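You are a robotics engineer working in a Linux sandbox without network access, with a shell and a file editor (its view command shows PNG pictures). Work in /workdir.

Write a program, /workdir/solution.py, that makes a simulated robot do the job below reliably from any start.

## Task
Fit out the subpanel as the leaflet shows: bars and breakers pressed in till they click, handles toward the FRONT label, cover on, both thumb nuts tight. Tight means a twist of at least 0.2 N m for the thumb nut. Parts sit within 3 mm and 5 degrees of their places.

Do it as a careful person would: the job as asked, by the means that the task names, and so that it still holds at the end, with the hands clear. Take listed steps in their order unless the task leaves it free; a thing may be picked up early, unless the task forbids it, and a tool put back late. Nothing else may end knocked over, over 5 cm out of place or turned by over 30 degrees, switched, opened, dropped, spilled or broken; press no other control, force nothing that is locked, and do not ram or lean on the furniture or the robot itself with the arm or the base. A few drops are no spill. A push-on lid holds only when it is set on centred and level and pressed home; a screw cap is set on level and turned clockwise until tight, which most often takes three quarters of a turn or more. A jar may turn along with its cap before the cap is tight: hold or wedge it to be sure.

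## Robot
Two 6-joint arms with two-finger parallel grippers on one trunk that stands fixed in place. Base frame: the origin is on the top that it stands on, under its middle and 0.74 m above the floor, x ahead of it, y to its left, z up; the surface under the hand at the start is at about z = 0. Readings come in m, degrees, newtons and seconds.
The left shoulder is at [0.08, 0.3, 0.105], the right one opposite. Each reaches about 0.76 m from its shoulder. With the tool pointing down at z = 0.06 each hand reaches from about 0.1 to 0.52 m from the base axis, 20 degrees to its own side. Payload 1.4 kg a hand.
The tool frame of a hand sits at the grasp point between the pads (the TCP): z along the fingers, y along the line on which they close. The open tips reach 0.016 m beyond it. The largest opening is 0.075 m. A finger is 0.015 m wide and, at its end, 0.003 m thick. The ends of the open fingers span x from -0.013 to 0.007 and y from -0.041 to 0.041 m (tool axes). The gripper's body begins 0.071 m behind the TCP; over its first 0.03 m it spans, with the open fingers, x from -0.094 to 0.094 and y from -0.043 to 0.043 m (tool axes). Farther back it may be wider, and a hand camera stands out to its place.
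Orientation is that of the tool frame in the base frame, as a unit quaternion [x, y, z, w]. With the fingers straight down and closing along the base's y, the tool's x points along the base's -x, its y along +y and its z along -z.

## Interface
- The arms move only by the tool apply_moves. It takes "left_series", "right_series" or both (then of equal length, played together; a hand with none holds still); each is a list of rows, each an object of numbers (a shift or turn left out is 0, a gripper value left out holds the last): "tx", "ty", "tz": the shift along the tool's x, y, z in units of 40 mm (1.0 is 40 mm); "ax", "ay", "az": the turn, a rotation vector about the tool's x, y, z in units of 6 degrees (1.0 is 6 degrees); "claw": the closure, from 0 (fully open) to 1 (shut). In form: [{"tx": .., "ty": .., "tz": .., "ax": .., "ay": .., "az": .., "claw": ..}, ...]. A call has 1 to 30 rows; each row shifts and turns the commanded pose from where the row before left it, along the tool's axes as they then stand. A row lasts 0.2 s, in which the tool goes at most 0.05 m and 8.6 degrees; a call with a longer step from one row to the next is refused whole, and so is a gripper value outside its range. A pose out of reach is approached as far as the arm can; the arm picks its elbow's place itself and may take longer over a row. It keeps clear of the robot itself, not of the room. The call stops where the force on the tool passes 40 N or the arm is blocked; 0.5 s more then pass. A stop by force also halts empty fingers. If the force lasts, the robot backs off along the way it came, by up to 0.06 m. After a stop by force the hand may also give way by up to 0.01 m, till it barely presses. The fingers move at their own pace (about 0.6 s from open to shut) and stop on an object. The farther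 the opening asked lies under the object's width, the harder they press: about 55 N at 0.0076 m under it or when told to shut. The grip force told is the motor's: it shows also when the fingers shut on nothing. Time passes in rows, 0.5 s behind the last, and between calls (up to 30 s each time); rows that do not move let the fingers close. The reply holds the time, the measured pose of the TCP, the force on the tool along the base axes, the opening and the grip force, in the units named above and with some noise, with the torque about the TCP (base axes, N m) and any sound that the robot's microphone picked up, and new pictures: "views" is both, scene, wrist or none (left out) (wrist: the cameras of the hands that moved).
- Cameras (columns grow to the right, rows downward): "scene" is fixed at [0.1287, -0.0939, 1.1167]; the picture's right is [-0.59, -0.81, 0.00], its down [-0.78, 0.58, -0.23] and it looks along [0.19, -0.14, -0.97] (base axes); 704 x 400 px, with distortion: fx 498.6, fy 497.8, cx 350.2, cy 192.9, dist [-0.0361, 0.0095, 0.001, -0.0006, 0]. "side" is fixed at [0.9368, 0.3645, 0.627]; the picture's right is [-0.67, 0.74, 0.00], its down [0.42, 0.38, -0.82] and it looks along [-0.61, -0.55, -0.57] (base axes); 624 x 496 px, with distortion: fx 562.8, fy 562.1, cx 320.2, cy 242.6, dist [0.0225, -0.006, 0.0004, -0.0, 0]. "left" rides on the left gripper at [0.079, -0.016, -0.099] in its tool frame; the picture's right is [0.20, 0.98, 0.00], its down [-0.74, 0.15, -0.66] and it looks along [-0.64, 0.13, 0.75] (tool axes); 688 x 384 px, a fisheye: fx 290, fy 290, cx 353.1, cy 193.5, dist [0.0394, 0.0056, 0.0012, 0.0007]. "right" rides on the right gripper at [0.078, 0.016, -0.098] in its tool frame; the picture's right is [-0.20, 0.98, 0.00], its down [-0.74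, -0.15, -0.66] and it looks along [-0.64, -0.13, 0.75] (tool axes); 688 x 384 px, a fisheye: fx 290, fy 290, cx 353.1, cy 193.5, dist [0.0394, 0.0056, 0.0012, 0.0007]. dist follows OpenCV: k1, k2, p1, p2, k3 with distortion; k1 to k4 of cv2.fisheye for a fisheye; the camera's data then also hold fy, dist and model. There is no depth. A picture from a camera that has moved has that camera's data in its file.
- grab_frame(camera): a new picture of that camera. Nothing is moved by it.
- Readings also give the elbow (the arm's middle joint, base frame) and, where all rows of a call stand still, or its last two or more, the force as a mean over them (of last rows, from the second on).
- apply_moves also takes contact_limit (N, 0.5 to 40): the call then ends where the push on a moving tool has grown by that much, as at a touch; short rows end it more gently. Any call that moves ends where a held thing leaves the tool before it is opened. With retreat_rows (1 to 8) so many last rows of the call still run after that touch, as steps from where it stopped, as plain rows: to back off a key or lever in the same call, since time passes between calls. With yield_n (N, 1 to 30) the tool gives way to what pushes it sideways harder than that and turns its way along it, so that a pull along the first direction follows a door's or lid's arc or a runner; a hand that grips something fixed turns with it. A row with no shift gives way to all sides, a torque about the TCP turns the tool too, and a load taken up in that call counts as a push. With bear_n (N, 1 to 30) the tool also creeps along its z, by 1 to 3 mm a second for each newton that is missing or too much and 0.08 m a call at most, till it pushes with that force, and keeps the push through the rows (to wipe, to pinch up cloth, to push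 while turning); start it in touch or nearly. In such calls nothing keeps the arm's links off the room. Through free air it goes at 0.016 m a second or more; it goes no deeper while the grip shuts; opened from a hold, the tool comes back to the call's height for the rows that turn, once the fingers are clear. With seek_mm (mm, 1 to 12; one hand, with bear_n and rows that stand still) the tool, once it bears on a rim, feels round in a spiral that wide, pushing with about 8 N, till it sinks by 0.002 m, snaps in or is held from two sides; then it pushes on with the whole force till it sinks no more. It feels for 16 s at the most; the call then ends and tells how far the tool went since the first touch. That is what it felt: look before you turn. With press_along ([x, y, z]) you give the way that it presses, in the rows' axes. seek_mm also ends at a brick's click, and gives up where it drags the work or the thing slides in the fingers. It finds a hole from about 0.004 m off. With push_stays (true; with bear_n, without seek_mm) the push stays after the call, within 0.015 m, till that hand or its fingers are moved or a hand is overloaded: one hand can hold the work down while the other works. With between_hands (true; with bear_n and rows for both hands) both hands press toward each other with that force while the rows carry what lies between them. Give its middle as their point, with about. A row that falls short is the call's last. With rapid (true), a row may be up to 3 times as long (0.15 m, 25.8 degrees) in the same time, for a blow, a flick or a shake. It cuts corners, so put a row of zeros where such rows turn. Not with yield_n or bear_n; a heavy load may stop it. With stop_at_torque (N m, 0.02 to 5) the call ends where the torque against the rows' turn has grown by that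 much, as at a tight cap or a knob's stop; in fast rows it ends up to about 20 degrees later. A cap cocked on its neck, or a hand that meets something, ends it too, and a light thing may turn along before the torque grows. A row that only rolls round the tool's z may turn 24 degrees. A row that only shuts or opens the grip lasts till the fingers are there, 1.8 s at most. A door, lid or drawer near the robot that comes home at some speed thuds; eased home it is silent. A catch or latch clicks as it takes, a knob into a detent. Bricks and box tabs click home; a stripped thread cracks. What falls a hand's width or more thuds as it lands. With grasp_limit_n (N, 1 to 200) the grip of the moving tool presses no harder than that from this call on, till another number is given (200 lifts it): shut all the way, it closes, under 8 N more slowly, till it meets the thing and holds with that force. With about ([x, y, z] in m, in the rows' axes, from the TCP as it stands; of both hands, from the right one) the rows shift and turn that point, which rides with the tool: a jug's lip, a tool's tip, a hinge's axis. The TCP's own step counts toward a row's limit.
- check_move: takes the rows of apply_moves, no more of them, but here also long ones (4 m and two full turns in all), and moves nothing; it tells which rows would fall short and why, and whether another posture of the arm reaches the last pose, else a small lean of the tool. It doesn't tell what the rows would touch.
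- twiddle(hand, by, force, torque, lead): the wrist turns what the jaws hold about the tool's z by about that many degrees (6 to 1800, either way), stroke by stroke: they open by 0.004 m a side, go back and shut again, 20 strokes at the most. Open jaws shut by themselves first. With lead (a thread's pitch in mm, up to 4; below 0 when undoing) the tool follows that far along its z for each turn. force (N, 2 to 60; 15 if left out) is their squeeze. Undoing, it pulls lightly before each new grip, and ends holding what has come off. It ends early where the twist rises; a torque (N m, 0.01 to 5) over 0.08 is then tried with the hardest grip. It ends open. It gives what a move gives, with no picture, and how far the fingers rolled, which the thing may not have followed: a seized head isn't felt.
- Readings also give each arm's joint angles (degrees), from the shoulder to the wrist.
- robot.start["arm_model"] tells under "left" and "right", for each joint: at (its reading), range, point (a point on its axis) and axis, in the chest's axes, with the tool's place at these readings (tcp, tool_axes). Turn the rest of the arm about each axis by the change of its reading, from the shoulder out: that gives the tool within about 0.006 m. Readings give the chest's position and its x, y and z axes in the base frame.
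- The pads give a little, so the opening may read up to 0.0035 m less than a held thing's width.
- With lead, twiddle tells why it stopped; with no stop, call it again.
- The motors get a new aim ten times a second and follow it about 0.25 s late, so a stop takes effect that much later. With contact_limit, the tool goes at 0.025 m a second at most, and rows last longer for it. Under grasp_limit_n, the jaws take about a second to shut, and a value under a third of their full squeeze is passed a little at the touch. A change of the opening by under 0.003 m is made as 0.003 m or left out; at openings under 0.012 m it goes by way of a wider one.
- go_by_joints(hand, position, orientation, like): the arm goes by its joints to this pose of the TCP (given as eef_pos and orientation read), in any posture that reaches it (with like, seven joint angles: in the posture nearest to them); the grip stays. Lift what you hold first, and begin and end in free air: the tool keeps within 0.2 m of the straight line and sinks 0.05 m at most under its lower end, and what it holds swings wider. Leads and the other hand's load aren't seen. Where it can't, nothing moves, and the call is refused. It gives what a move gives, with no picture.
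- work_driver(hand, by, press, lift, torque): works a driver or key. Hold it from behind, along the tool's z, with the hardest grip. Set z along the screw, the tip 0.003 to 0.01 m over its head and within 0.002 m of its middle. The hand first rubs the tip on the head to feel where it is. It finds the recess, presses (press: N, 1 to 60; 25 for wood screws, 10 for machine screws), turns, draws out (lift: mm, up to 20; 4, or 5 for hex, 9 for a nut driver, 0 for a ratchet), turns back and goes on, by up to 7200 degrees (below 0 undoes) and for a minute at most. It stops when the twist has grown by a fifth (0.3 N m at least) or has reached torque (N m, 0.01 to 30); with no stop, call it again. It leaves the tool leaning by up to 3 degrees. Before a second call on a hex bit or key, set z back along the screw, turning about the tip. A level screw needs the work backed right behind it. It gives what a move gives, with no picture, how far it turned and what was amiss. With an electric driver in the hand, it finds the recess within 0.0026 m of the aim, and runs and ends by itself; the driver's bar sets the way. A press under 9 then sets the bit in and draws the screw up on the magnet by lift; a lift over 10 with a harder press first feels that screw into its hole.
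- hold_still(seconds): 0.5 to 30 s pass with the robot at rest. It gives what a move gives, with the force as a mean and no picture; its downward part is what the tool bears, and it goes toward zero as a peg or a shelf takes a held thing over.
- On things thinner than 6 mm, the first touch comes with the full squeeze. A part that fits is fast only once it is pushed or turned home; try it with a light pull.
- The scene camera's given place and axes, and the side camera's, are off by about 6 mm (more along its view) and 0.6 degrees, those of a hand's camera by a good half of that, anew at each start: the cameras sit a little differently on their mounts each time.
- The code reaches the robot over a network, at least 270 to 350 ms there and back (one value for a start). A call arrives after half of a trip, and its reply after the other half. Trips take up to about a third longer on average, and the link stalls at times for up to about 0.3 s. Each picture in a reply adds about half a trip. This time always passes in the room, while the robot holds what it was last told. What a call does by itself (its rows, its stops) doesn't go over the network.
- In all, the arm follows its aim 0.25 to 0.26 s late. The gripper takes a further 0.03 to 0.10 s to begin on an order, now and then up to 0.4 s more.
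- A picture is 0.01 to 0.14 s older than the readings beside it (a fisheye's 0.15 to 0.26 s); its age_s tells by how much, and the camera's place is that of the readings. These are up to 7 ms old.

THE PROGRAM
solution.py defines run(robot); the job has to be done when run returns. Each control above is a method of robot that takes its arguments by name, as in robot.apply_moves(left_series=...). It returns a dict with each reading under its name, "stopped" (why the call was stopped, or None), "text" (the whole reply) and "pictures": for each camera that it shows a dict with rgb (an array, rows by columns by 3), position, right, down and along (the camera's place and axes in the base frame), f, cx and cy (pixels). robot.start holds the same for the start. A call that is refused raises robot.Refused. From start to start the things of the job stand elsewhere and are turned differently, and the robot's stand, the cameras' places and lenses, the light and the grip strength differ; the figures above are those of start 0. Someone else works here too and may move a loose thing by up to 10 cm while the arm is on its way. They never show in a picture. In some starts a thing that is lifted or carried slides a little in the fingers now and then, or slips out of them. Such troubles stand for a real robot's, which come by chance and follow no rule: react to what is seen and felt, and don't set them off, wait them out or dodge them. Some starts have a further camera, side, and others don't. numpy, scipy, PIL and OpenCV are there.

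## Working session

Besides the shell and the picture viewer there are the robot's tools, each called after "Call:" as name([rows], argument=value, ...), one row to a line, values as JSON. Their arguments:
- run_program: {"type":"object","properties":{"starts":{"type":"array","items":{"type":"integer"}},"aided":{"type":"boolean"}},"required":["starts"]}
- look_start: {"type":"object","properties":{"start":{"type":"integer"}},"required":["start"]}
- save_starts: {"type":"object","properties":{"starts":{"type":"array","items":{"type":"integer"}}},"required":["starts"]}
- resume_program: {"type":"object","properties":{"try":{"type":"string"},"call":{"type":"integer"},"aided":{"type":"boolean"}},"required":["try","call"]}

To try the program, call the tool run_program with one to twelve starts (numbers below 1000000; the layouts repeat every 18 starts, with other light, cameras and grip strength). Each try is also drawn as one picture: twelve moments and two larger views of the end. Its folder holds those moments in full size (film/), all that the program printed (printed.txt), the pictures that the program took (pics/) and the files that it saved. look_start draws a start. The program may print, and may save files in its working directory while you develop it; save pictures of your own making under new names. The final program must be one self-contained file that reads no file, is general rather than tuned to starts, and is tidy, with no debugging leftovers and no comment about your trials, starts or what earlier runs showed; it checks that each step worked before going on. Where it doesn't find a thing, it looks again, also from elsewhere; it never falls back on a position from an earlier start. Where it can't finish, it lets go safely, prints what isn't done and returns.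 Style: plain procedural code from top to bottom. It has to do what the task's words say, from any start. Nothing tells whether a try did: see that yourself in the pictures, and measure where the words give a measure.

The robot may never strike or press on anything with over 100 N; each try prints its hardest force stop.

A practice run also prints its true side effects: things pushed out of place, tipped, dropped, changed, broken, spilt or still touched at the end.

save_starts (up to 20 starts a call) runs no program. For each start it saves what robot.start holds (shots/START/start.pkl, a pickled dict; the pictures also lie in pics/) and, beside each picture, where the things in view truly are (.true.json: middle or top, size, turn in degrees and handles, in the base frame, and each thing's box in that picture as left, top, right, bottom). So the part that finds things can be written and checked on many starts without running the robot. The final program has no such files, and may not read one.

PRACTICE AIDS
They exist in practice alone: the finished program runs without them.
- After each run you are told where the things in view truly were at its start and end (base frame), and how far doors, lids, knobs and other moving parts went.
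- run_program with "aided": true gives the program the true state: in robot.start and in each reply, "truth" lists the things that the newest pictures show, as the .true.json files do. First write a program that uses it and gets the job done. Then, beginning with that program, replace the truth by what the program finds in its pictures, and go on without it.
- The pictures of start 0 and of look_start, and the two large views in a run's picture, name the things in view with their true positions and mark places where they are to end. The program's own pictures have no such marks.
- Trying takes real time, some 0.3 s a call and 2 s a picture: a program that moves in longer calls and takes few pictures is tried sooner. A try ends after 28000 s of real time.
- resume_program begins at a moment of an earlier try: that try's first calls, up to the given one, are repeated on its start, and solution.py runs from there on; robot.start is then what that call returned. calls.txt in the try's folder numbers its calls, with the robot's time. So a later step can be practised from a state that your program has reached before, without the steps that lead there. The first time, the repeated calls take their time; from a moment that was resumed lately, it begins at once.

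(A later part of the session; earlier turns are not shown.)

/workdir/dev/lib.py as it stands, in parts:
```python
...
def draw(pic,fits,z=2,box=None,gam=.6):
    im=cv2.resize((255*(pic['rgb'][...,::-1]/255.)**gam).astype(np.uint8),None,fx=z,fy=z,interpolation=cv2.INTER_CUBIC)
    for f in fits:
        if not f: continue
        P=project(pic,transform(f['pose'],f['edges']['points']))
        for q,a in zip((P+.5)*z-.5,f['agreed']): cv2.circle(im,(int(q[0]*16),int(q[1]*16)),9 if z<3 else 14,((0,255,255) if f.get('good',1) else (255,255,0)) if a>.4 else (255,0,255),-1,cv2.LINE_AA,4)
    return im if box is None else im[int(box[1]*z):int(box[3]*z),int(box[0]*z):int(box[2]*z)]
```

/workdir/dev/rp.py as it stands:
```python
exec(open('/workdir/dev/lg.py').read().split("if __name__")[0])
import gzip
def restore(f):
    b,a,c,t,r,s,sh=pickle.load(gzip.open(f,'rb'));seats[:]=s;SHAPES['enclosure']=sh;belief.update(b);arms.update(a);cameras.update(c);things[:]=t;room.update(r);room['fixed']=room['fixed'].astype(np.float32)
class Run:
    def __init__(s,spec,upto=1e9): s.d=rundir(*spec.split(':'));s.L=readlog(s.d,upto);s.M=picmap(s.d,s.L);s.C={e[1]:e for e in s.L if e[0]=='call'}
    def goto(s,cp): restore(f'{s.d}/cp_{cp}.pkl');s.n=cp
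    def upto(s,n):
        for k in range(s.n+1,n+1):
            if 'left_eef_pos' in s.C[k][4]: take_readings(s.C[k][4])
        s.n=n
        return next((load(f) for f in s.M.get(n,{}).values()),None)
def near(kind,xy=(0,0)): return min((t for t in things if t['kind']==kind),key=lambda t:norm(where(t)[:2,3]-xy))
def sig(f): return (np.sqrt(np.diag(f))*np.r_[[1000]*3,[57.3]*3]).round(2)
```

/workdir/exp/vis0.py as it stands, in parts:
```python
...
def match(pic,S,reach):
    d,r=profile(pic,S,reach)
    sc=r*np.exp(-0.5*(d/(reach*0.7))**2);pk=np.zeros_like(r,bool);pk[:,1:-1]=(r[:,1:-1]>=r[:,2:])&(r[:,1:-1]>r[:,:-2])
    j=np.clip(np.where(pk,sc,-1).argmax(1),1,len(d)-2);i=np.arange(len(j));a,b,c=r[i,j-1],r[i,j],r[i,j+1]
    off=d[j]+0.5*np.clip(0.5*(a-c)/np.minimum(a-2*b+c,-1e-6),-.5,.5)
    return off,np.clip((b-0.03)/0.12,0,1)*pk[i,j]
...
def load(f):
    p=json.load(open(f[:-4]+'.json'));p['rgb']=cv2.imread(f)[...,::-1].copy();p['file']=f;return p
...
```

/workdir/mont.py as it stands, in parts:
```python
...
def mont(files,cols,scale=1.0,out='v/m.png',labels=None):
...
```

Call:
run_program(starts=[44,45,46,48,49,50,52,53,54,55], aided=true)

```text
start 44: the program did not end by itself; ended at 87 s after 24 calls; force stops 0; side effects: none; picture: runs/029_start44/film.png
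truly, at the start (base frame, m): subpanel enclosure middle [0.299, -0.292, 0.033], turned -93.0 degrees; panel cover middle [0.495, -0.29, 0.01], turned -90.0 degrees; brass ground bar middle [0.48, 0.018, 0.008], turned -65.0 degrees; silver neutral bar middle [0.474, -0.599, 0.008], turned -112.0 degrees; green double breaker middle [0.395, -0.544, 0.033], turned -84.0 degrees; red twenty amp breaker middle [0.143, -0.089, 0.033], turned -67.0 degrees; red twenty amp breaker middle [0.133, -0.45, 0.033], turned -66.0 degrees; blue fifteen amp breaker middle [0.236, -0.063, 0.012], turned -97.0 degrees; yellow twenty five amp breaker middle [0.392, -0.079, 0.033], turned -79.0 degrees; blue fifteen amp breaker middle [0.228, -0.522, 0.033], turned -99.0 degrees; blue fifteen amp breaker middle [0.262, 0.037, 0.033], turned -108.0 degrees; red twenty amp breaker middle [0.402, -0.019, 0.033], turned -83.0 degrees; yellow twenty five amp breaker middle [0.208, -0.602, 0.033], turned -70.0 degrees; red twenty amp breaker middle [0.395, 0.041, 0.033], turned -77.0 degrees; blue fifteen amp breaker middle [0.392, -0.635, 0.012], turned 16.0 degrees; thumb nut middle [0.537, -0.063, 0.008], turned -164.0 degrees
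truly, at the end (base frame, m): subpanel enclosure middle [0.299, -0.292, 0.033], turned -93.0 degrees; panel cover middle [0.495, -0.29, 0.01], turned -90.0 degrees; brass ground bar middle [0.48, 0.018, 0.008], turned -65.0 degrees; silver neutral bar middle [0.474, -0.599, 0.008], turned -112.0 degrees; green double breaker middle [0.395, -0.544, 0.033], turned -84.0 degrees; red twenty amp breaker middle [0.143, -0.089, 0.033], turned -67.0 degrees; red twenty amp breaker middle [0.133, -0.45, 0.033], turned -66.0 degrees; blue fifteen amp breaker middle [0.236, -0.063, 0.012], turned -97.0 degrees; yellow twenty five amp breaker middle [0.392, -0.079, 0.033], turned -79.0 degrees; blue fifteen amp breaker middle [0.228, -0.522, 0.033], turned -99.0 degrees; blue fifteen amp breaker middle [0.262, 0.037, 0.033], turned -108.0 degrees; red twenty amp breaker middle [0.402, -0.019, 0.033], turned -83.0 degrees; yellow twenty five amp breaker middle [0.208, -0.602, 0.033], turned -70.0 degrees; red twenty amp breaker middle [0.395, 0.041, 0.033], turned -77.0 degrees; blue fifteen amp breaker middle [0.392, -0.635, 0.012], turned 16.0 degrees; thumb nut middle [0.537, -0.063, 0.008], turned -164.0 degrees

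start 45: the program ran to its end; ended at 962 s after 287 calls; force stops 0; side effects: none; picture: runs/029_start45/film.png
truly, at the start (base frame, m): subpanel enclosure middle [0.21, -0.038, 0.033], turned -93.0 degrees; panel cover middle [0.437, -0.055, 0.01], turned -100.0 degrees; brass ground bar middle [0.477, 0.21, 0.008], turned -90.0 degrees; silver neutral bar middle [0.463, -0.305, 0.008], turned -84.0 degrees; green double breaker middle [0.392, -0.288, 0.033], turned -95.0 degrees; red twenty amp breaker middle [0.177, 0.169, 0.033], turned -90.0 degrees; red twenty amp breaker middle [0.253, -0.249, 0.033], turned -89.0 degrees; blue fifteen amp breaker middle [0.275, 0.178, 0.033], turned -93.0 degrees; yellow twenty five amp breaker middle [0.382, 0.176, 0.033], turned -89.0 degrees; blue fifteen amp breaker middle [0.263, -0.302, 0.033], turned -94.0 degrees; blue fifteen amp breaker middle [0.203, 0.289, 0.012], turned 107.0 degrees; red twenty amp breaker middle [0.353, 0.22, 0.033], turned -91.0 degrees; yellow twenty five amp breaker middle [0.29, -0.375, 0.012], turned 140.0 degrees; red twenty amp breaker middle [0.341, 0.309, 0.033], turned -121.0 degrees; blue fifteen amp breaker middle [0.403, -0.399, 0.033], turned -91.0 degrees; thumb nut middle [0.537, 0.244, 0.008], turned -118.0 degrees
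truly, at the end (base frame, m): subpanel enclosure middle [0.21, -0.038, 0.033], turned -93.0 degrees; panel cover middle [0.437, -0.055, 0.01], turned -100.0 degrees; brass ground bar middle [0.214, 0.064, 0.023], turned 150.0 degrees; silver neutral bar middle [0.181, -0.087, 0.015], turned -88.0 degrees; green double breaker middle [0.393, -0.29, 0.033], turned -95.0 degrees; red twenty amp breaker middle [0.177, 0.169, 0.033], turned -90.0 degrees; red twenty amp breaker middle [0.366, -0.237, 0.031], turned -97.0 degrees; blue fifteen amp breaker middle [0.275, 0.178, 0.033], turned -93.0 degrees; yellow twenty five amp breaker middle [0.382, 0.176, 0.033], turned -89.0 degrees; blue fifteen amp breaker middle [0.263, -0.302, 0.033], turned -94.0 degrees; blue fifteen amp breaker middle [0.203, 0.289, 0.012], turned 107.0 degrees; red twenty amp breaker middle [0.353, 0.22, 0.033], turned -91.0 degrees; yellow twenty five amp breaker middle [0.29, -0.375, 0.012], turned 140.0 degrees; red twenty amp breaker middle [0.341, 0.309, 0.033], turned -121.0 degrees; blue fifteen amp breaker middle [0.403, -0.399, 0.033], turned -91.0 degrees; thumb nut middle [0.231, -0.033, 0.018], turned -4.0 degrees

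start 46: the program ran to its end; ended at 809 s after 244 calls; force stops 0; side effects: none; picture: runs/029_start46/film.png
truly, at the start (base frame, m): subpanel enclosure middle [0.295, -0.29, 0.033], turned -90.0 degrees; panel cover middle [0.487, -0.317, 0.01], turned -89.0 degrees; brass ground bar middle [0.471, -0.088, 0.008], turned -99.0 degrees; silver neutral bar middle [0.442, -0.559, 0.008], turned -97.0 degrees; green double breaker middle [0.365, -0.542, 0.033], turned -67.0 degrees; red twenty amp breaker middle [0.202, -0.071, 0.033], turned -91.0 degrees; red twenty amp breaker middle [0.251, -0.506, 0.033], turned -82.0 degrees; blue fifteen amp breaker middle [0.265, -0.025, 0.033], turned -90.0 degrees; yellow twenty five amp breaker middle [0.369, -0.081, 0.012], turned 91.0 degrees; blue fifteen amp breaker middle [0.153, -0.561, 0.033], turned -69.0 degrees; blue fifteen amp breaker middle [0.187, 0.095, 0.012], turned -55.0 degrees; red twenty amp breaker middle [0.388, -0.019, 0.033], turned -84.0 degrees; yellow twenty five amp breaker middle [0.198, -0.617, 0.033], turned -89.0 degrees; red twenty amp breaker middle [0.375, 0.066, 0.033], turned -84.0 degrees; blue fifteen amp breaker middle [0.332, -0.625, 0.033], turned -71.0 degrees; thumb nut middle [0.556, -0.092, 0.008], turned -113.0 degrees
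truly, at the end (base frame, m): subpanel enclosure middle [0.295, -0.29, 0.033], turned -90.0 degrees; panel cover middle [0.487, -0.317, 0.01], turned -89.0 degrees; brass ground bar middle [0.233, -0.26, 0.038], turned 90.0 degrees; silver neutral bar middle [0.357, -0.32, 0.038], turned -90.0 degrees; green double breaker middle [0.329, -0.332, 0.079], turned -84.0 degrees; red twenty amp breaker middle [0.301, -0.269, 0.033], turned -180.0 degrees; red twenty amp breaker middle [0.276, -0.276, 0.058], turned -138.0 degrees; blue fifteen amp breaker middle [0.265, -0.025, 0.033], turned -90.0 degrees; yellow twenty five amp breaker middle [0.369, -0.081, 0.012], turned 91.0 degrees; blue fifteen amp breaker middle [0.153, -0.561, 0.033], turned -69.0 degrees; blue fifteen amp breaker middle [0.187, 0.095, 0.012], turned -55.0 degrees; red twenty amp breaker middle [0.388, -0.019, 0.033], turned -84.0 degrees; yellow twenty five amp breaker middle [0.303, -0.383, 0.033], turned -23.0 degrees; red twenty amp breaker middle [0.375, 0.066, 0.033], turned -84.0 degrees; blue fifteen amp breaker middle [0.332, -0.625, 0.033], turned -71.0 degrees; thumb nut middle [0.556, -0.092, 0.008], turned -113.0 degrees

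start 48: the program ran to its end; ended at 1007 s after 381 calls; force stops 0; side effects: none; picture: runs/029_start48/film.png
truly, at the start (base frame, m): subpanel enclosure middle [0.258, -0.34, 0.033], turned -83.0 degrees; panel cover middle [0.488, -0.349, 0.01], turned -87.0 degrees; brass ground bar middle [0.413, -0.004, 0.008], turned -110.0 degrees; silver neutral bar middle [0.472, -0.637, 0.005], turned 104.0 degrees; green double breaker middle [0.378, -0.605, 0.033], turned -89.0 degrees; red twenty amp breaker middle [0.189, -0.126, 0.033], turned -96.0 degrees; red twenty amp breaker middle [0.264, -0.558, 0.033], turned -91.0 degrees; blue fifteen amp breaker middle [0.289, -0.086, 0.033], turned -98.0 degrees; yellow twenty five amp breaker middle [0.383, -0.134, 0.033], turned -90.0 degrees; blue fifteen amp breaker middle [0.27, -0.618, 0.033], turned -85.0 degrees; blue fifteen amp breaker middle [0.176, -0.02, 0.033], turned -116.0 degrees; red twenty amp breaker middle [0.401, -0.081, 0.033], turned -103.0 degrees; yellow twenty five amp breaker middle [0.138, -0.598, 0.033], turned -97.0 degrees; red twenty amp breaker middle [0.307, -0.004, 0.033], turned -117.0 degrees; blue fifteen amp breaker middle [0.392, -0.679, 0.033], turned -77.0 degrees; thumb nut middle [0.456, -0.135, 0.008], turned -110.0 degrees
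truly, at the end (base frame, m): subpanel enclosure middle [0.258, -0.34, 0.033], turned -83.0 degrees; panel cover middle [0.464, -0.331, 0.01], turned -87.0 degrees; brass ground bar middle [0.193, -0.318, 0.038], turned 98.0 degrees; silver neutral bar middle [0.324, -0.362, 0.038], turned 97.0 degrees; green double breaker middle [0.378, -0.605, 0.033], turned -89.0 degrees; red twenty amp breaker middle [0.189, -0.126, 0.033], turned -96.0 degrees; red twenty amp breaker middle [0.272, -0.453, 0.043], turned -83.0 degrees; blue fifteen amp breaker middle [0.328, -0.455, 0.079], turned -80.0 degrees; yellow twenty five amp breaker middle [0.245, -0.216, 0.033], turned 19.0 degrees; blue fifteen amp breaker middle [0.275, -0.479, 0.043], turned -83.0 degrees; blue fifteen amp breaker middle [0.263, -0.378, 0.043], turned -83.0 degrees; red twenty amp breaker middle [0.222, -0.277, 0.039], turned -170.0 degrees; yellow twenty five amp breaker middle [0.269, -0.428, 0.043], turned -83.0 degrees; red twenty amp breaker middle [0.307, -0.004, 0.033], turned -117.0 degrees; blue fifteen amp breaker middle [0.392, -0.679, 0.033], turned -77.0 degrees; thumb nut middle [0.456, -0.135, 0.008], turned -110.0 degrees

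start 49: the program ran to its end; ended at 1536 s after 481 calls; force stops 0; side effects: none; picture: runs/029_start49/film.png
truly, at the start (base frame, m): subpanel enclosure middle [0.253, -0.051, 0.033], turned -87.0 degrees; panel cover middle [0.45, -0.037, 0.01], turned -89.0 degrees; brass ground bar middle [0.457, 0.27, 0.008], turned -108.0 degrees; silver neutral bar middle [0.465, -0.312, 0.008], turned -95.0 degrees; green double breaker middle [0.395, -0.278, 0.033], turned -93.0 degrees; red twenty amp breaker middle [0.249, 0.175, 0.033], turned -107.0 degrees; red twenty amp breaker middle [0.267, -0.255, 0.033], turned -94.0 degrees; blue fifteen amp breaker middle [0.158, 0.183, 0.033], turned -124.0 degrees; yellow twenty five amp breaker middle [0.367, 0.176, 0.033], turned -89.0 degrees; blue fifteen amp breaker middle [0.235, -0.308, 0.033], turned -109.0 degrees; blue fifteen amp breaker middle [0.275, 0.27, 0.033], turned -102.0 degrees; red twenty amp breaker middle [0.379, 0.236, 0.033], turned -86.0 degrees; yellow twenty five amp breaker middle [0.284, -0.376, 0.033], turned -95.0 degrees; red twenty amp breaker middle [0.292, 0.336, 0.033], turned -60.0 degrees; blue fifteen amp breaker middle [0.387, -0.37, 0.033], turned -60.0 degrees; thumb nut middle [0.45, 0.189, 0.008], turned -107.0 degrees
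truly, at the end (base frame, m): subpanel enclosure middle [0.253, -0.051, 0.033], turned -87.0 degrees; panel cover middle [0.45, -0.037, 0.01], turned -89.0 degrees; brass ground bar middle [0.19, -0.023, 0.038], turned 93.0 degrees; silver neutral bar middle [0.317, -0.078, 0.038], turned -87.0 degrees; green double breaker middle [0.395, -0.278, 0.033], turned -93.0 degrees; red twenty amp breaker middle [0.249, 0.038, 0.043], turned -86.0 degrees; red twenty amp breaker middle [0.259, -0.165, 0.043], turned -87.0 degrees; blue fifteen amp breaker middle [0.158, 0.183, 0.033], turned -124.0 degrees; yellow twenty five amp breaker middle [0.367, 0.176, 0.033], turned -89.0 degrees; blue fifteen amp breaker middle [0.26, -0.19, 0.043], turned -87.0 degrees; blue fifteen amp breaker middle [0.275, 0.27, 0.033], turned -102.0 degrees; red twenty amp breaker middle [0.257, 0.089, 0.074], turned -78.0 degrees; yellow twenty five amp breaker middle [0.257, -0.139, 0.043], turned -88.0 degrees; red twenty amp breaker middle [0.254, 0.073, 0.05], turned -79.0 degrees; blue fifteen amp breaker middle [0.265, -0.041, 0.034], turned 3.0 degrees; thumb nut middle [0.45, 0.189, 0.008], turned -107.0 degrees
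Setback: the silver bar did not click in
Setback: the silver bar did not click in
Setback: the silver bar did not click in
Setback: the silver bar did not click in
Setback: the silver bar did not click in

start 50: the program ran to its end; ended at 1195 s after 458 calls; force stops 0; side effects: none; picture: runs/029_start50/film.png
truly, at the start (base frame, m): subpanel enclosure middle [0.294, -0.029, 0.033], turned -90.0 degrees; panel cover middle [0.487, -0.045, 0.01], turned -90.0 degrees; brass ground bar middle [0.469, 0.225, 0.008], turned -88.0 degrees; silver neutral bar middle [0.492, -0.31, 0.008], turned -75.0 degrees; green double breaker middle [0.381, -0.261, 0.033], turned -92.0 degrees; red twenty amp breaker middle [0.144, 0.049, 0.033], turned -101.0 degrees; red twenty amp breaker middle [0.245, -0.243, 0.033], turned -71.0 degrees; blue fifteen amp breaker middle [0.151, 0.137, 0.033], turned -86.0 degrees; yellow twenty five amp breaker middle [0.336, 0.173, 0.033], turned -92.0 degrees; blue fifteen amp breaker middle [0.261, -0.297, 0.033], turned -87.0 degrees; blue fifteen amp breaker middle [0.242, 0.242, 0.033], turned -58.0 degrees; red twenty amp breaker middle [0.406, 0.23, 0.033], turned -85.0 degrees; yellow twenty five amp breaker middle [0.178, -0.372, 0.012], turned 153.0 degrees; red twenty amp breaker middle [0.294, 0.331, 0.033], turned -70.0 degrees; blue fifteen amp breaker middle [0.387, -0.369, 0.012], turned -70.0 degrees; thumb nut middle [0.396, 0.285, 0.008], turned -93.0 degrees
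truly, at the end (base frame, m): subpanel enclosure middle [0.294, -0.029, 0.033], turned -90.0 degrees; panel cover middle [0.487, -0.045, 0.01], turned -90.0 degrees; brass ground bar middle [0.232, 0.001, 0.038], turned -90.0 degrees; silver neutral bar middle [0.355, -0.06, 0.038], turned 90.0 degrees; green double breaker middle [0.294, 0.098, 0.043], turned -90.0 degrees; red twenty amp breaker middle [0.293, -0.093, 0.043], turned -90.0 degrees; red twenty amp breaker middle [0.293, -0.144, 0.043], turned -92.0 degrees; blue fifteen amp breaker middle [0.293, -0.042, 0.043], turned -90.0 degrees; yellow twenty five amp breaker middle [0.36, 0.11, 0.044], turned 2.0 degrees; blue fifteen amp breaker middle [0.293, -0.169, 0.043], turned -90.0 degrees; blue fifteen amp breaker middle [0.293, -0.067, 0.043], turned -91.0 degrees; red twenty amp breaker middle [0.294, 0.034, 0.043], turned -90.0 degrees; yellow twenty five amp breaker middle [0.351, -0.082, 0.07], turned 0.0 degrees; red twenty amp breaker middle [0.294, 0.06, 0.043], turned -90.0 degrees; blue fifteen amp breaker middle [0.446, -0.362, 0.012], turned -79.0 degrees; thumb nut middle [0.396, 0.285, 0.008], turned -93.0 degrees
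Setback: the blue part is not seen where it should be

start 52: the program ran to its end; ended at 1678 s after 575 calls; force stops 0; side effects: none; picture: runs/029_start52/film.png
truly, at the start (base frame, m): subpanel enclosure middle [0.3, -0.282, 0.033], turned -89.0 degrees; panel cover middle [0.494, -0.314, 0.01], turned -91.0 degrees; brass ground bar middle [0.465, -0.08, 0.008], turned -100.0 degrees; silver neutral bar middle [0.459, -0.563, 0.008], turned -108.0 degrees; green double breaker middle [0.358, -0.558, 0.033], turned -88.0 degrees; red twenty amp breaker middle [0.154, -0.08, 0.033], turned -98.0 degrees; red twenty amp breaker middle [0.172, -0.52, 0.033], turned -107.0 degrees; blue fifteen amp breaker middle [0.26, -0.043, 0.033], turned -83.0 degrees; yellow twenty five amp breaker middle [0.374, -0.073, 0.033], turned -86.0 degrees; blue fifteen amp breaker middle [0.328, -0.492, 0.033], turned -78.0 degrees; blue fifteen amp breaker middle [0.172, 0.035, 0.012], turned 156.0 degrees; red twenty amp breaker middle [0.385, -0.027, 0.033], turned -85.0 degrees; yellow twenty five amp breaker middle [0.247, -0.633, 0.033], turned -87.0 degrees; red twenty amp breaker middle [0.381, 0.073, 0.033], turned -104.0 degrees; blue fifteen amp breaker middle [0.397, -0.643, 0.033], turned -86.0 degrees; thumb nut middle [0.486, 0.031, 0.008], turned -99.0 degrees
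truly, at the end (base frame, m): subpanel enclosure middle [0.3, -0.282, 0.033], turned -89.0 degrees; panel cover middle [0.338, -0.29, 0.079], turned -89.0 degrees; brass ground bar middle [0.237, -0.254, 0.038], turned 91.0 degrees; silver neutral bar middle [0.363, -0.311, 0.038], turned -89.0 degrees; green double breaker middle [0.298, -0.155, 0.043], turned -90.0 degrees; red twenty amp breaker middle [0.298, -0.194, 0.043], turned -91.0 degrees; red twenty amp breaker middle [0.302, -0.397, 0.043], turned -89.0 degrees; blue fifteen amp breaker middle [0.299, -0.244, 0.043], turned -88.0 degrees; yellow twenty five amp breaker middle [0.3, -0.27, 0.043], turned -90.0 degrees; blue fifteen amp breaker middle [0.303, -0.422, 0.043], turned -88.0 degrees; blue fifteen amp breaker middle [0.3, -0.295, 0.043], turned -88.0 degrees; red twenty amp breaker middle [0.299, -0.219, 0.043], turned -89.0 degrees; yellow twenty five amp breaker middle [0.302, -0.371, 0.043], turned -89.0 degrees; red twenty amp breaker middle [0.301, -0.346, 0.043], turned -89.0 degrees; blue fifteen amp breaker middle [0.301, -0.321, 0.043], turned -89.0 degrees; thumb nut middle [0.486, 0.031, 0.008], turned -99.0 degrees

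start 53: the program ran to its end; ended at 1149 s after 488 calls; force stops 0; side effects: none; picture: runs/029_start53/film.png
truly, at the start (base frame, m): subpanel enclosure middle [0.247, -0.183, 0.033], turned -89.0 degrees; panel cover middle [0.444, -0.179, 0.01], turned -89.0 degrees; brass ground bar middle [0.405, 0.059, 0.008], turned -103.0 degrees; silver neutral bar middle [0.433, -0.443, 0.008], turned -90.0 degrees; green double breaker middle [0.341, -0.421, 0.025], turned -38.0 degrees; red twenty amp breaker middle [0.211, 0.018, 0.033], turned -86.0 degrees; red twenty amp breaker middle [0.155, -0.397, 0.033], turned -74.0 degrees; blue fifteen amp breaker middle [0.223, 0.066, 0.033], turned -84.0 degrees; yellow twenty five amp breaker middle [0.33, 0.02, 0.033], turned -90.0 degrees; blue fifteen amp breaker middle [0.189, -0.462, 0.033], turned -89.0 degrees; blue fifteen amp breaker middle [0.176, 0.172, 0.033], turned -120.0 degrees; red twenty amp breaker middle [0.326, 0.079, 0.033], turned -104.0 degrees; yellow twenty five amp breaker middle [0.197, -0.51, 0.033], turned -95.0 degrees; red twenty amp breaker middle [0.311, 0.153, 0.033], turned -117.0 degrees; blue fifteen amp breaker middle [0.389, -0.544, 0.033], turned -99.0 degrees; thumb nut middle [0.478, 0.044, 0.008], turned -146.0 degrees
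truly, at the end (base frame, m): subpanel enclosure middle [0.247, -0.183, 0.033], turned -89.0 degrees; panel cover middle [0.36, -0.171, 0.054], turned 129.0 degrees; brass ground bar middle [0.185, -0.154, 0.038], turned -90.0 degrees; silver neutral bar middle [0.309, -0.213, 0.038], turned -89.0 degrees; green double breaker middle [0.246, -0.056, 0.043], turned -90.0 degrees; red twenty amp breaker middle [0.246, -0.12, 0.043], turned -90.0 degrees; red twenty amp breaker middle [0.248, -0.297, 0.043], turned -89.0 degrees; blue fifteen amp breaker middle [0.247, -0.145, 0.043], turned -90.0 degrees; yellow twenty five amp breaker middle [0.247, -0.17, 0.043], turned -90.0 degrees; blue fifteen amp breaker middle [0.248, -0.323, 0.043], turned -89.0 degrees; blue fifteen amp breaker middle [0.247, -0.196, 0.043], turned -89.0 degrees; red twenty amp breaker middle [0.246, -0.094, 0.043], turned -91.0 degrees; yellow twenty five amp breaker middle [0.248, -0.272, 0.043], turned -89.0 degrees; red twenty amp breaker middle [0.248, -0.247, 0.043], turned -90.0 degrees; blue fifteen amp breaker middle [0.247, -0.221, 0.043], turned -89.0 degrees; thumb nut middle [0.478, 0.044, 0.008], turned -146.0 degrees

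start 54: the program ran to its end; ended at 1981 s after 679 calls; force stops 0; side effects: none; picture: runs/029_start54/film.png
truly, at the start (base frame, m): subpanel enclosure middle [0.296, -0.202, 0.033], turned -91.0 degrees; panel cover middle [0.497, -0.205, 0.01], turned -91.0 degrees; brass ground bar middle [0.475, 0.025, 0.008], turned -100.0 degrees; silver neutral bar middle [0.452, -0.455, 0.008], turned -91.0 degrees; green double breaker middle [0.382, -0.442, 0.033], turned -79.0 degrees; red twenty amp breaker middle [0.292, 0.017, 0.012], turned -106.0 degrees; red twenty amp breaker middle [0.265, -0.4, 0.033], turned -90.0 degrees; blue fifteen amp breaker middle [0.162, 0.014, 0.033], turned -103.0 degrees; yellow twenty five amp breaker middle [0.398, 0.004, 0.033], turned -93.0 degrees; blue fifteen amp breaker middle [0.277, -0.454, 0.012], turned -112.0 degrees; blue fifteen amp breaker middle [0.283, 0.158, 0.012], turned 73.0 degrees; red twenty amp breaker middle [0.38, 0.052, 0.033], turned -90.0 degrees; yellow twenty five amp breaker middle [0.188, -0.499, 0.033], turned -102.0 degrees; red twenty amp breaker middle [0.435, 0.167, 0.012], turned 139.0 degrees; blue fifteen amp breaker middle [0.399, -0.538, 0.033], turned -76.0 degrees; thumb nut middle [0.543, 0.07, 0.008], turned -67.0 degrees
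truly, at the end (base frame, m): subpanel enclosure middle [0.296, -0.203, 0.033], turned -91.0 degrees; panel cover middle [0.296, -0.203, 0.062], turned -91.0 degrees; brass ground bar middle [0.235, -0.171, 0.038], turned 89.0 degrees; silver neutral bar middle [0.357, -0.234, 0.038], turned -91.0 degrees; green double breaker middle [0.299, -0.076, 0.043], turned -91.0 degrees; red twenty amp breaker middle [0.298, -0.139, 0.043], turned -92.0 degrees; red twenty amp breaker middle [0.295, -0.266, 0.043], turned -93.0 degrees; blue fifteen amp breaker middle [0.296, -0.215, 0.043], turned -92.0 degrees; yellow twenty five amp breaker middle [0.297, -0.19, 0.043], turned -92.0 degrees; blue fifteen amp breaker middle [0.297, -0.164, 0.043], turned -93.0 degrees; blue fifteen amp breaker middle [0.293, -0.342, 0.043], turned -92.0 degrees; red twenty amp breaker middle [0.293, -0.317, 0.043], turned -92.0 degrees; yellow twenty five amp breaker middle [0.294, -0.291, 0.043], turned -91.0 degrees; red twenty amp breaker middle [0.298, -0.114, 0.043], turned -92.0 degrees; blue fifteen amp breaker middle [0.295, -0.241, 0.043], turned -91.0 degrees; thumb nut middle [0.23, -0.148, 0.068], turned 19.0 degrees
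Setback: a part has slipped out of the fingers

start 55: the program ran to its end; ended at 2154 s after 730 calls; force stops 0; side effects: none; picture: runs/029_start55/film.png
truly, at the start (base frame, m): subpanel enclosure middle [0.245, -0.34, 0.033], turned -90.0 degrees; panel cover middle [0.445, -0.34, 0.01], turned -90.0 degrees; brass ground bar middle [0.393, -0.106, 0.008], turned -69.0 degrees; silver neutral bar middle [0.416, -0.645, 0.008], turned -81.0 degrees; green double breaker middle [0.324, -0.575, 0.033], turned -80.0 degrees; red twenty amp breaker middle [0.216, -0.129, 0.033], turned -84.0 degrees; red twenty amp breaker middle [0.203, -0.545, 0.012], turned -100.0 degrees; blue fifteen amp breaker middle [0.139, -0.072, 0.033], turned -104.0 degrees; yellow twenty five amp breaker middle [0.314, -0.12, 0.012], turned -86.0 degrees; blue fifteen amp breaker middle [0.088, -0.611, 0.033], turned 91.0 degrees; blue fifteen amp breaker middle [0.16, 0.02, 0.033], turned -101.0 degrees; red twenty amp breaker middle [0.311, -0.07, 0.033], turned -94.0 degrees; yellow twenty five amp breaker middle [0.195, -0.654, 0.012], turned -120.0 degrees; red twenty amp breaker middle [0.28, 0.031, 0.033], turned -123.0 degrees; blue fifteen amp breaker middle [0.342, -0.655, 0.033], turned -60.0 degrees; thumb nut middle [0.461, -0.108, 0.008], turned -122.0 degrees
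truly, at the end (base frame, m): subpanel enclosure middle [0.245, -0.34, 0.033], turned -90.0 degrees; panel cover middle [0.245, -0.339, 0.062], turned -90.0 degrees; brass ground bar middle [0.183, -0.31, 0.038], turned 90.0 degrees; silver neutral bar middle [0.307, -0.37, 0.038], turned -90.0 degrees; green double breaker middle [0.245, -0.213, 0.043], turned -90.0 degrees; red twenty amp breaker middle [0.245, -0.251, 0.043], turned -89.0 degrees; red twenty amp breaker middle [0.245, -0.404, 0.043], turned -90.0 degrees; blue fifteen amp breaker middle [0.245, -0.353, 0.043], turned -90.0 degrees; yellow twenty five amp breaker middle [0.245, -0.429, 0.043], turned -90.0 degrees; blue fifteen amp breaker middle [0.245, -0.302, 0.043], turned -90.0 degrees; blue fifteen amp breaker middle [0.245, -0.378, 0.043], turned -91.0 degrees; red twenty amp breaker middle [0.245, -0.277, 0.043], turned -90.0 degrees; yellow twenty five amp breaker middle [0.245, -0.327, 0.043], turned -90.0 degrees; red twenty amp breaker middle [0.245, -0.454, 0.043], turned -90.0 degrees; blue fifteen amp breaker middle [0.245, -0.48, 0.043], turned -89.0 degrees; thumb nut middle [0.308, -0.244, 0.063], turned -143.0 degrees
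Setback: no part that is due is found within reach
Setback: the red part is not seen where it should be
Setback: a breaker is not of the colour, or not the way round, that it seemed
```

```bash
cd /workdir
tail -3 runs/029_start44/trace.txt; tail -5 runs/029_start44/printed.txt; dmesg 2>/dev/null | tail -3; for s in 45 46 48 49 50 52 53 54 55; do echo -n "$s: "; grep -h "DROPPED\|VIEW" runs/029_start$s/trace.txt | sed 's/== DROPPED/D/; s/ *VIEW//; s/OVER/O/; s/right/r/; s/left/l/' | tr -s ' ' | tr '\n' ' '; echo; done | cut -c1-700
```

```text
[24] found red red 0 0 [ 133 -450] su 0.96 sc 0.75
[24] found yellow yellow 0 0 [ 211 -603] su 0.80 sc 0.61
[24] found blue blue 0 0 [ 231 -522] su 0.78 sc 0.41
45: [179] D brass [241. 92. 89.] [184] l 0 [186] l 70 [188] l -70 [190] l 130 [192] l -130 [195] O [210] D silver [ 191. -171. 89.] [215] r 0 [217] r 70 [219] r -70 [221] r 130 [224] r -130 [226] O [241] D nut [206. -50. 81.] [249] r 0 [251] r 70 [253] r -70 [255] r 130 [257] r -130 [260] O [272] D red [ 316. -237. 87.] [277] r 0 [279] r 70 [281] r -70 [283] r 130 [285] r -130 [287] O 
46: [148] D yellow [ 259. -363. 88.] [153] r 0 [155] r 70 [157] r -70 [159] r 130 [161] r -130 [163] O [175] D red [ 306. -244. 89.] [180] r 0 [182] r 70 [184] r -70 [186] r 130 [188] r -130 [190] O [201] D red [ 266. -231. 85.] [206] r 0 [208] r 70 [210] r -70 [212] r 130 [215] r -130 [217] O [229] D green [ 314. -299. 93.] [234] r 0 [236] r 70 [238] r -70 [240] r 130 [242] r -130 [244] O 
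48: [311] D blue [ 294. -422. 89.] [316] r 0 [318] r 70 [320] r -70 [322] r 130 [324] r -130 [326] O [338] D red [ 279. -374. 86.] [343] r 0 [345] r 70 [347] r -70 [349] r 130 [352] r -130 [354] O [366] D yellow [ 282. -185. 89.] [371] r 0 [373] r 70 [375] r -70 [377] r 130 [379] r -130 [381] O 
49: [407] D red [302. 115. 89.] [412] l 0 [414] l 70 [416] l -70 [418] l 130 [420] l -130 [423] O [435] D red [266. 157. 88.] [440] l 0 [442] l 70 [444] l -70 [446] l 130 [448] l -130 [451] O [462] D blue [196. 46. 91.] [470] l 0 [472] l 70 [474] l -70 [476] l 130 [478] l -130 [481] O 
50: [404] D yellow [292. 104. 88.] [409] l 0 [411] l 70 [413] l -70 [415] l 130 [417] l -130 [420] O [431] D yellow [350. -19. 95.] [437] r 0 [439] r 70 [441] r -70 [443] r 130 [445] r -130 [448] O 
52: [560] D cover [ 314. -240. 103.] [565] r 0 [567] r 70 [569] r -70 [571] r 130 [573] r -130 [575] O 
53: [473] D cover [ 312. -221. 96.] [478] r 0 [480] r 70 [482] r -70 [484] r 130 [486] r -130 [488] O 
54: [632] D nut [237. -67. 89.] [637] r 0 [639] r 70 [641] r -70 [643] r 130 [645] r -130 [648] O [661] D nut [ 296. -161. 95.] [669] r 0 [671] r 70 [673] r -70 [675] r 130 [677] r -130 [679] O 
55: [714] D nut [ 248. -239. 91.] [719] r 0 [721] r 70 [723] r -70 [725] r 130 [728] r -130 [730] O 
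```

```bash
cd /workdir && cat > exp/dr0.py <<'E'
exec(open('/workdir/dev/rp.py').read())
def drops(spec):
    R=Run(spec);out=[]
    for l in open(R.d+'/trace.txt'):
        m=re.match(r'\[(\d+)\] +(== DROPPED (\w+) \[(.*)\]|VIEW (\w+)|OVERVIEW)',l)
        if not m: continue
        if m[3]: out.append(dict(R=R,spec=spec,cp=int(m[1]),kind=m[3],at=np.array(m[4].split(),float)/1000,views=[]))
        elif m[5]: out[-1]['views'].append((int(m[1]),m[5]))
        else: out[-1]['over']=int(m[1])
    return out
ALL=[d for s in (45,46,48,49,50,52,53,54,55) for d in drops(f'29:{s}')]
if __name__=='__main__' and sys.argv[0].endswith('dr0.py'):
    ims=[];lab=[]
    for i,d in enumerate(ALL):
        c,h=d['views'][int(sys.argv[1])];p=load(d['R'].M[c][h]);ims.append(draw(p,[],.95,(130,0,560,260),gam=.7));lab.append(f"{i} {d['spec']} {d['kind']}")
    mont(ims,5,1,'v/m1.png',lab)
E
OMP_NUM_THREADS=1 python exp/dr0.py 0
```

```text
(no output)
```

View /workdir/v/m1.png

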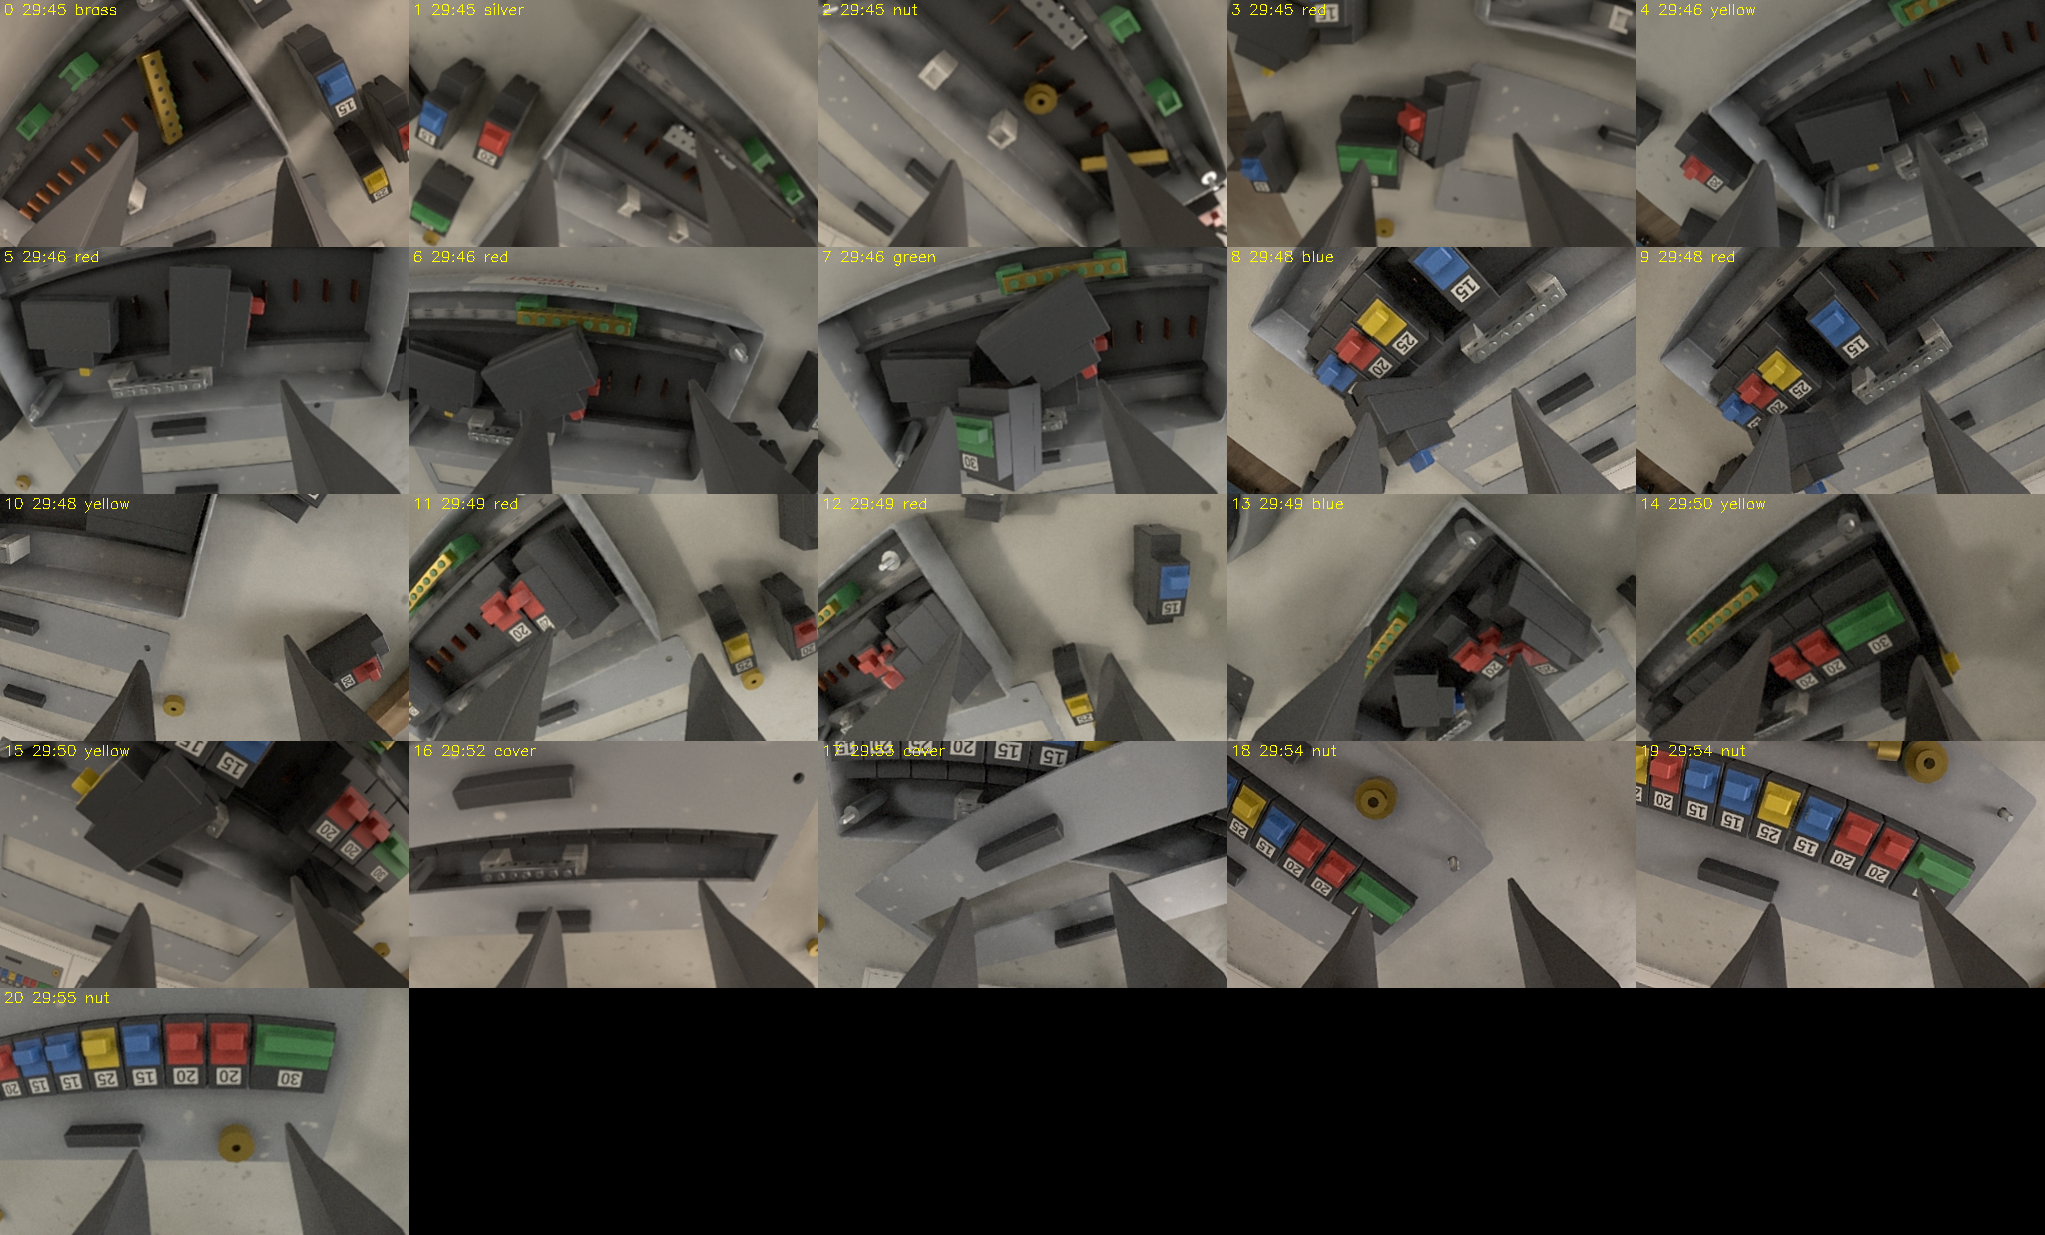

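```bash
cd /workdir && sed -n 1,75p src/10_geometry.py | grep -v "^$" | cut -c1-150
```

```text
"""Fit out the subpanel: two bars, eleven breakers, the cover and two thumb nuts.
Every part has a small solid model. Fitting its edges to the pictures feeds one Kalman filter that
holds the places of the parts together with the errors of the arms and the cameras. Each part is
then fetched, looked at again in the fingers over its seat, pushed home and checked.
Lengths are in metres and angles in degrees; only the shapes are written in millimetres.
"""
import itertools
import re
import cv2
import numpy as np
from scipy.spatial import ConvexHull
from scipy.spatial.transform import Rotation
# ---------------------------------------------------------------- poses
X, Y, Z = 0, 1, 2
inv = np.linalg.inv
norm = np.linalg.norm
def shift(x=0.0, y=0.0, z=0.0):
    """Pose, or stack of poses, of a pure translation."""
    place = np.stack(np.broadcast_arrays(x, y, z), -1)
    pose = np.tile(np.eye(4), place.shape[:-1] + (1, 1))
    pose[..., :3, 3] = place
    return pose
def spin(axis, degrees):
    """Pose, or stack of poses, of a pure turn about a coordinate axis."""
    angle = np.radians(degrees)
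    pose = np.tile(np.eye(4), np.shape(angle) + (1, 1))
    i, j = (axis + 1) % 3, (axis + 2) % 3
    pose[..., i, i] = pose[..., j, j] = np.cos(angle)
    pose[..., j, i] = np.sin(angle)
    pose[..., i, j] = -np.sin(angle)
    return pose
def from_twist(twist):
    """Pose from a shift followed by a rotation vector in radians."""
    pose = np.eye(4)
    pose[:3, :3] = cv2.Rodrigues(np.array(twist[3:], float))[0]
    pose[:3, 3] = twist[:3]
    return pose
def to_twist(pose):
    return np.r_[pose[:3, 3], Rotation.from_matrix(pose[:3, :3]).as_rotvec()]
def adjoint(pose):
    """Matrix that carries a twist from the pose's own frame to the frame it is given in."""
    matrix = np.zeros((6, 6))
    matrix[:3, :3] = matrix[3:, 3:] = pose[:3, :3]
    matrix[:3, 3:] = np.cross(pose[:3, 3], pose[:3, :3].T).T
    return matrix
def transform(pose, points):
    return np.asarray(points) @ np.swapaxes(pose[..., :3, :3], -1, -2) + (
        pose[..., None, :3, 3] if pose.ndim > 2 else pose[:3, 3])
def apart(a, b):
    """Distance and angle between two poses."""
    twist = to_twist(inv(a) @ b)
    return norm(twist[:3]), np.degrees(norm(twist[3:]))
def spread(*sigmas):
    """Covariance of a twist from three lengths in millimetres and three angles in degrees."""
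    return np.diag(np.r_[np.array(sigmas[:3]) / 1000, np.radians(sigmas[3:])] ** 2)
```

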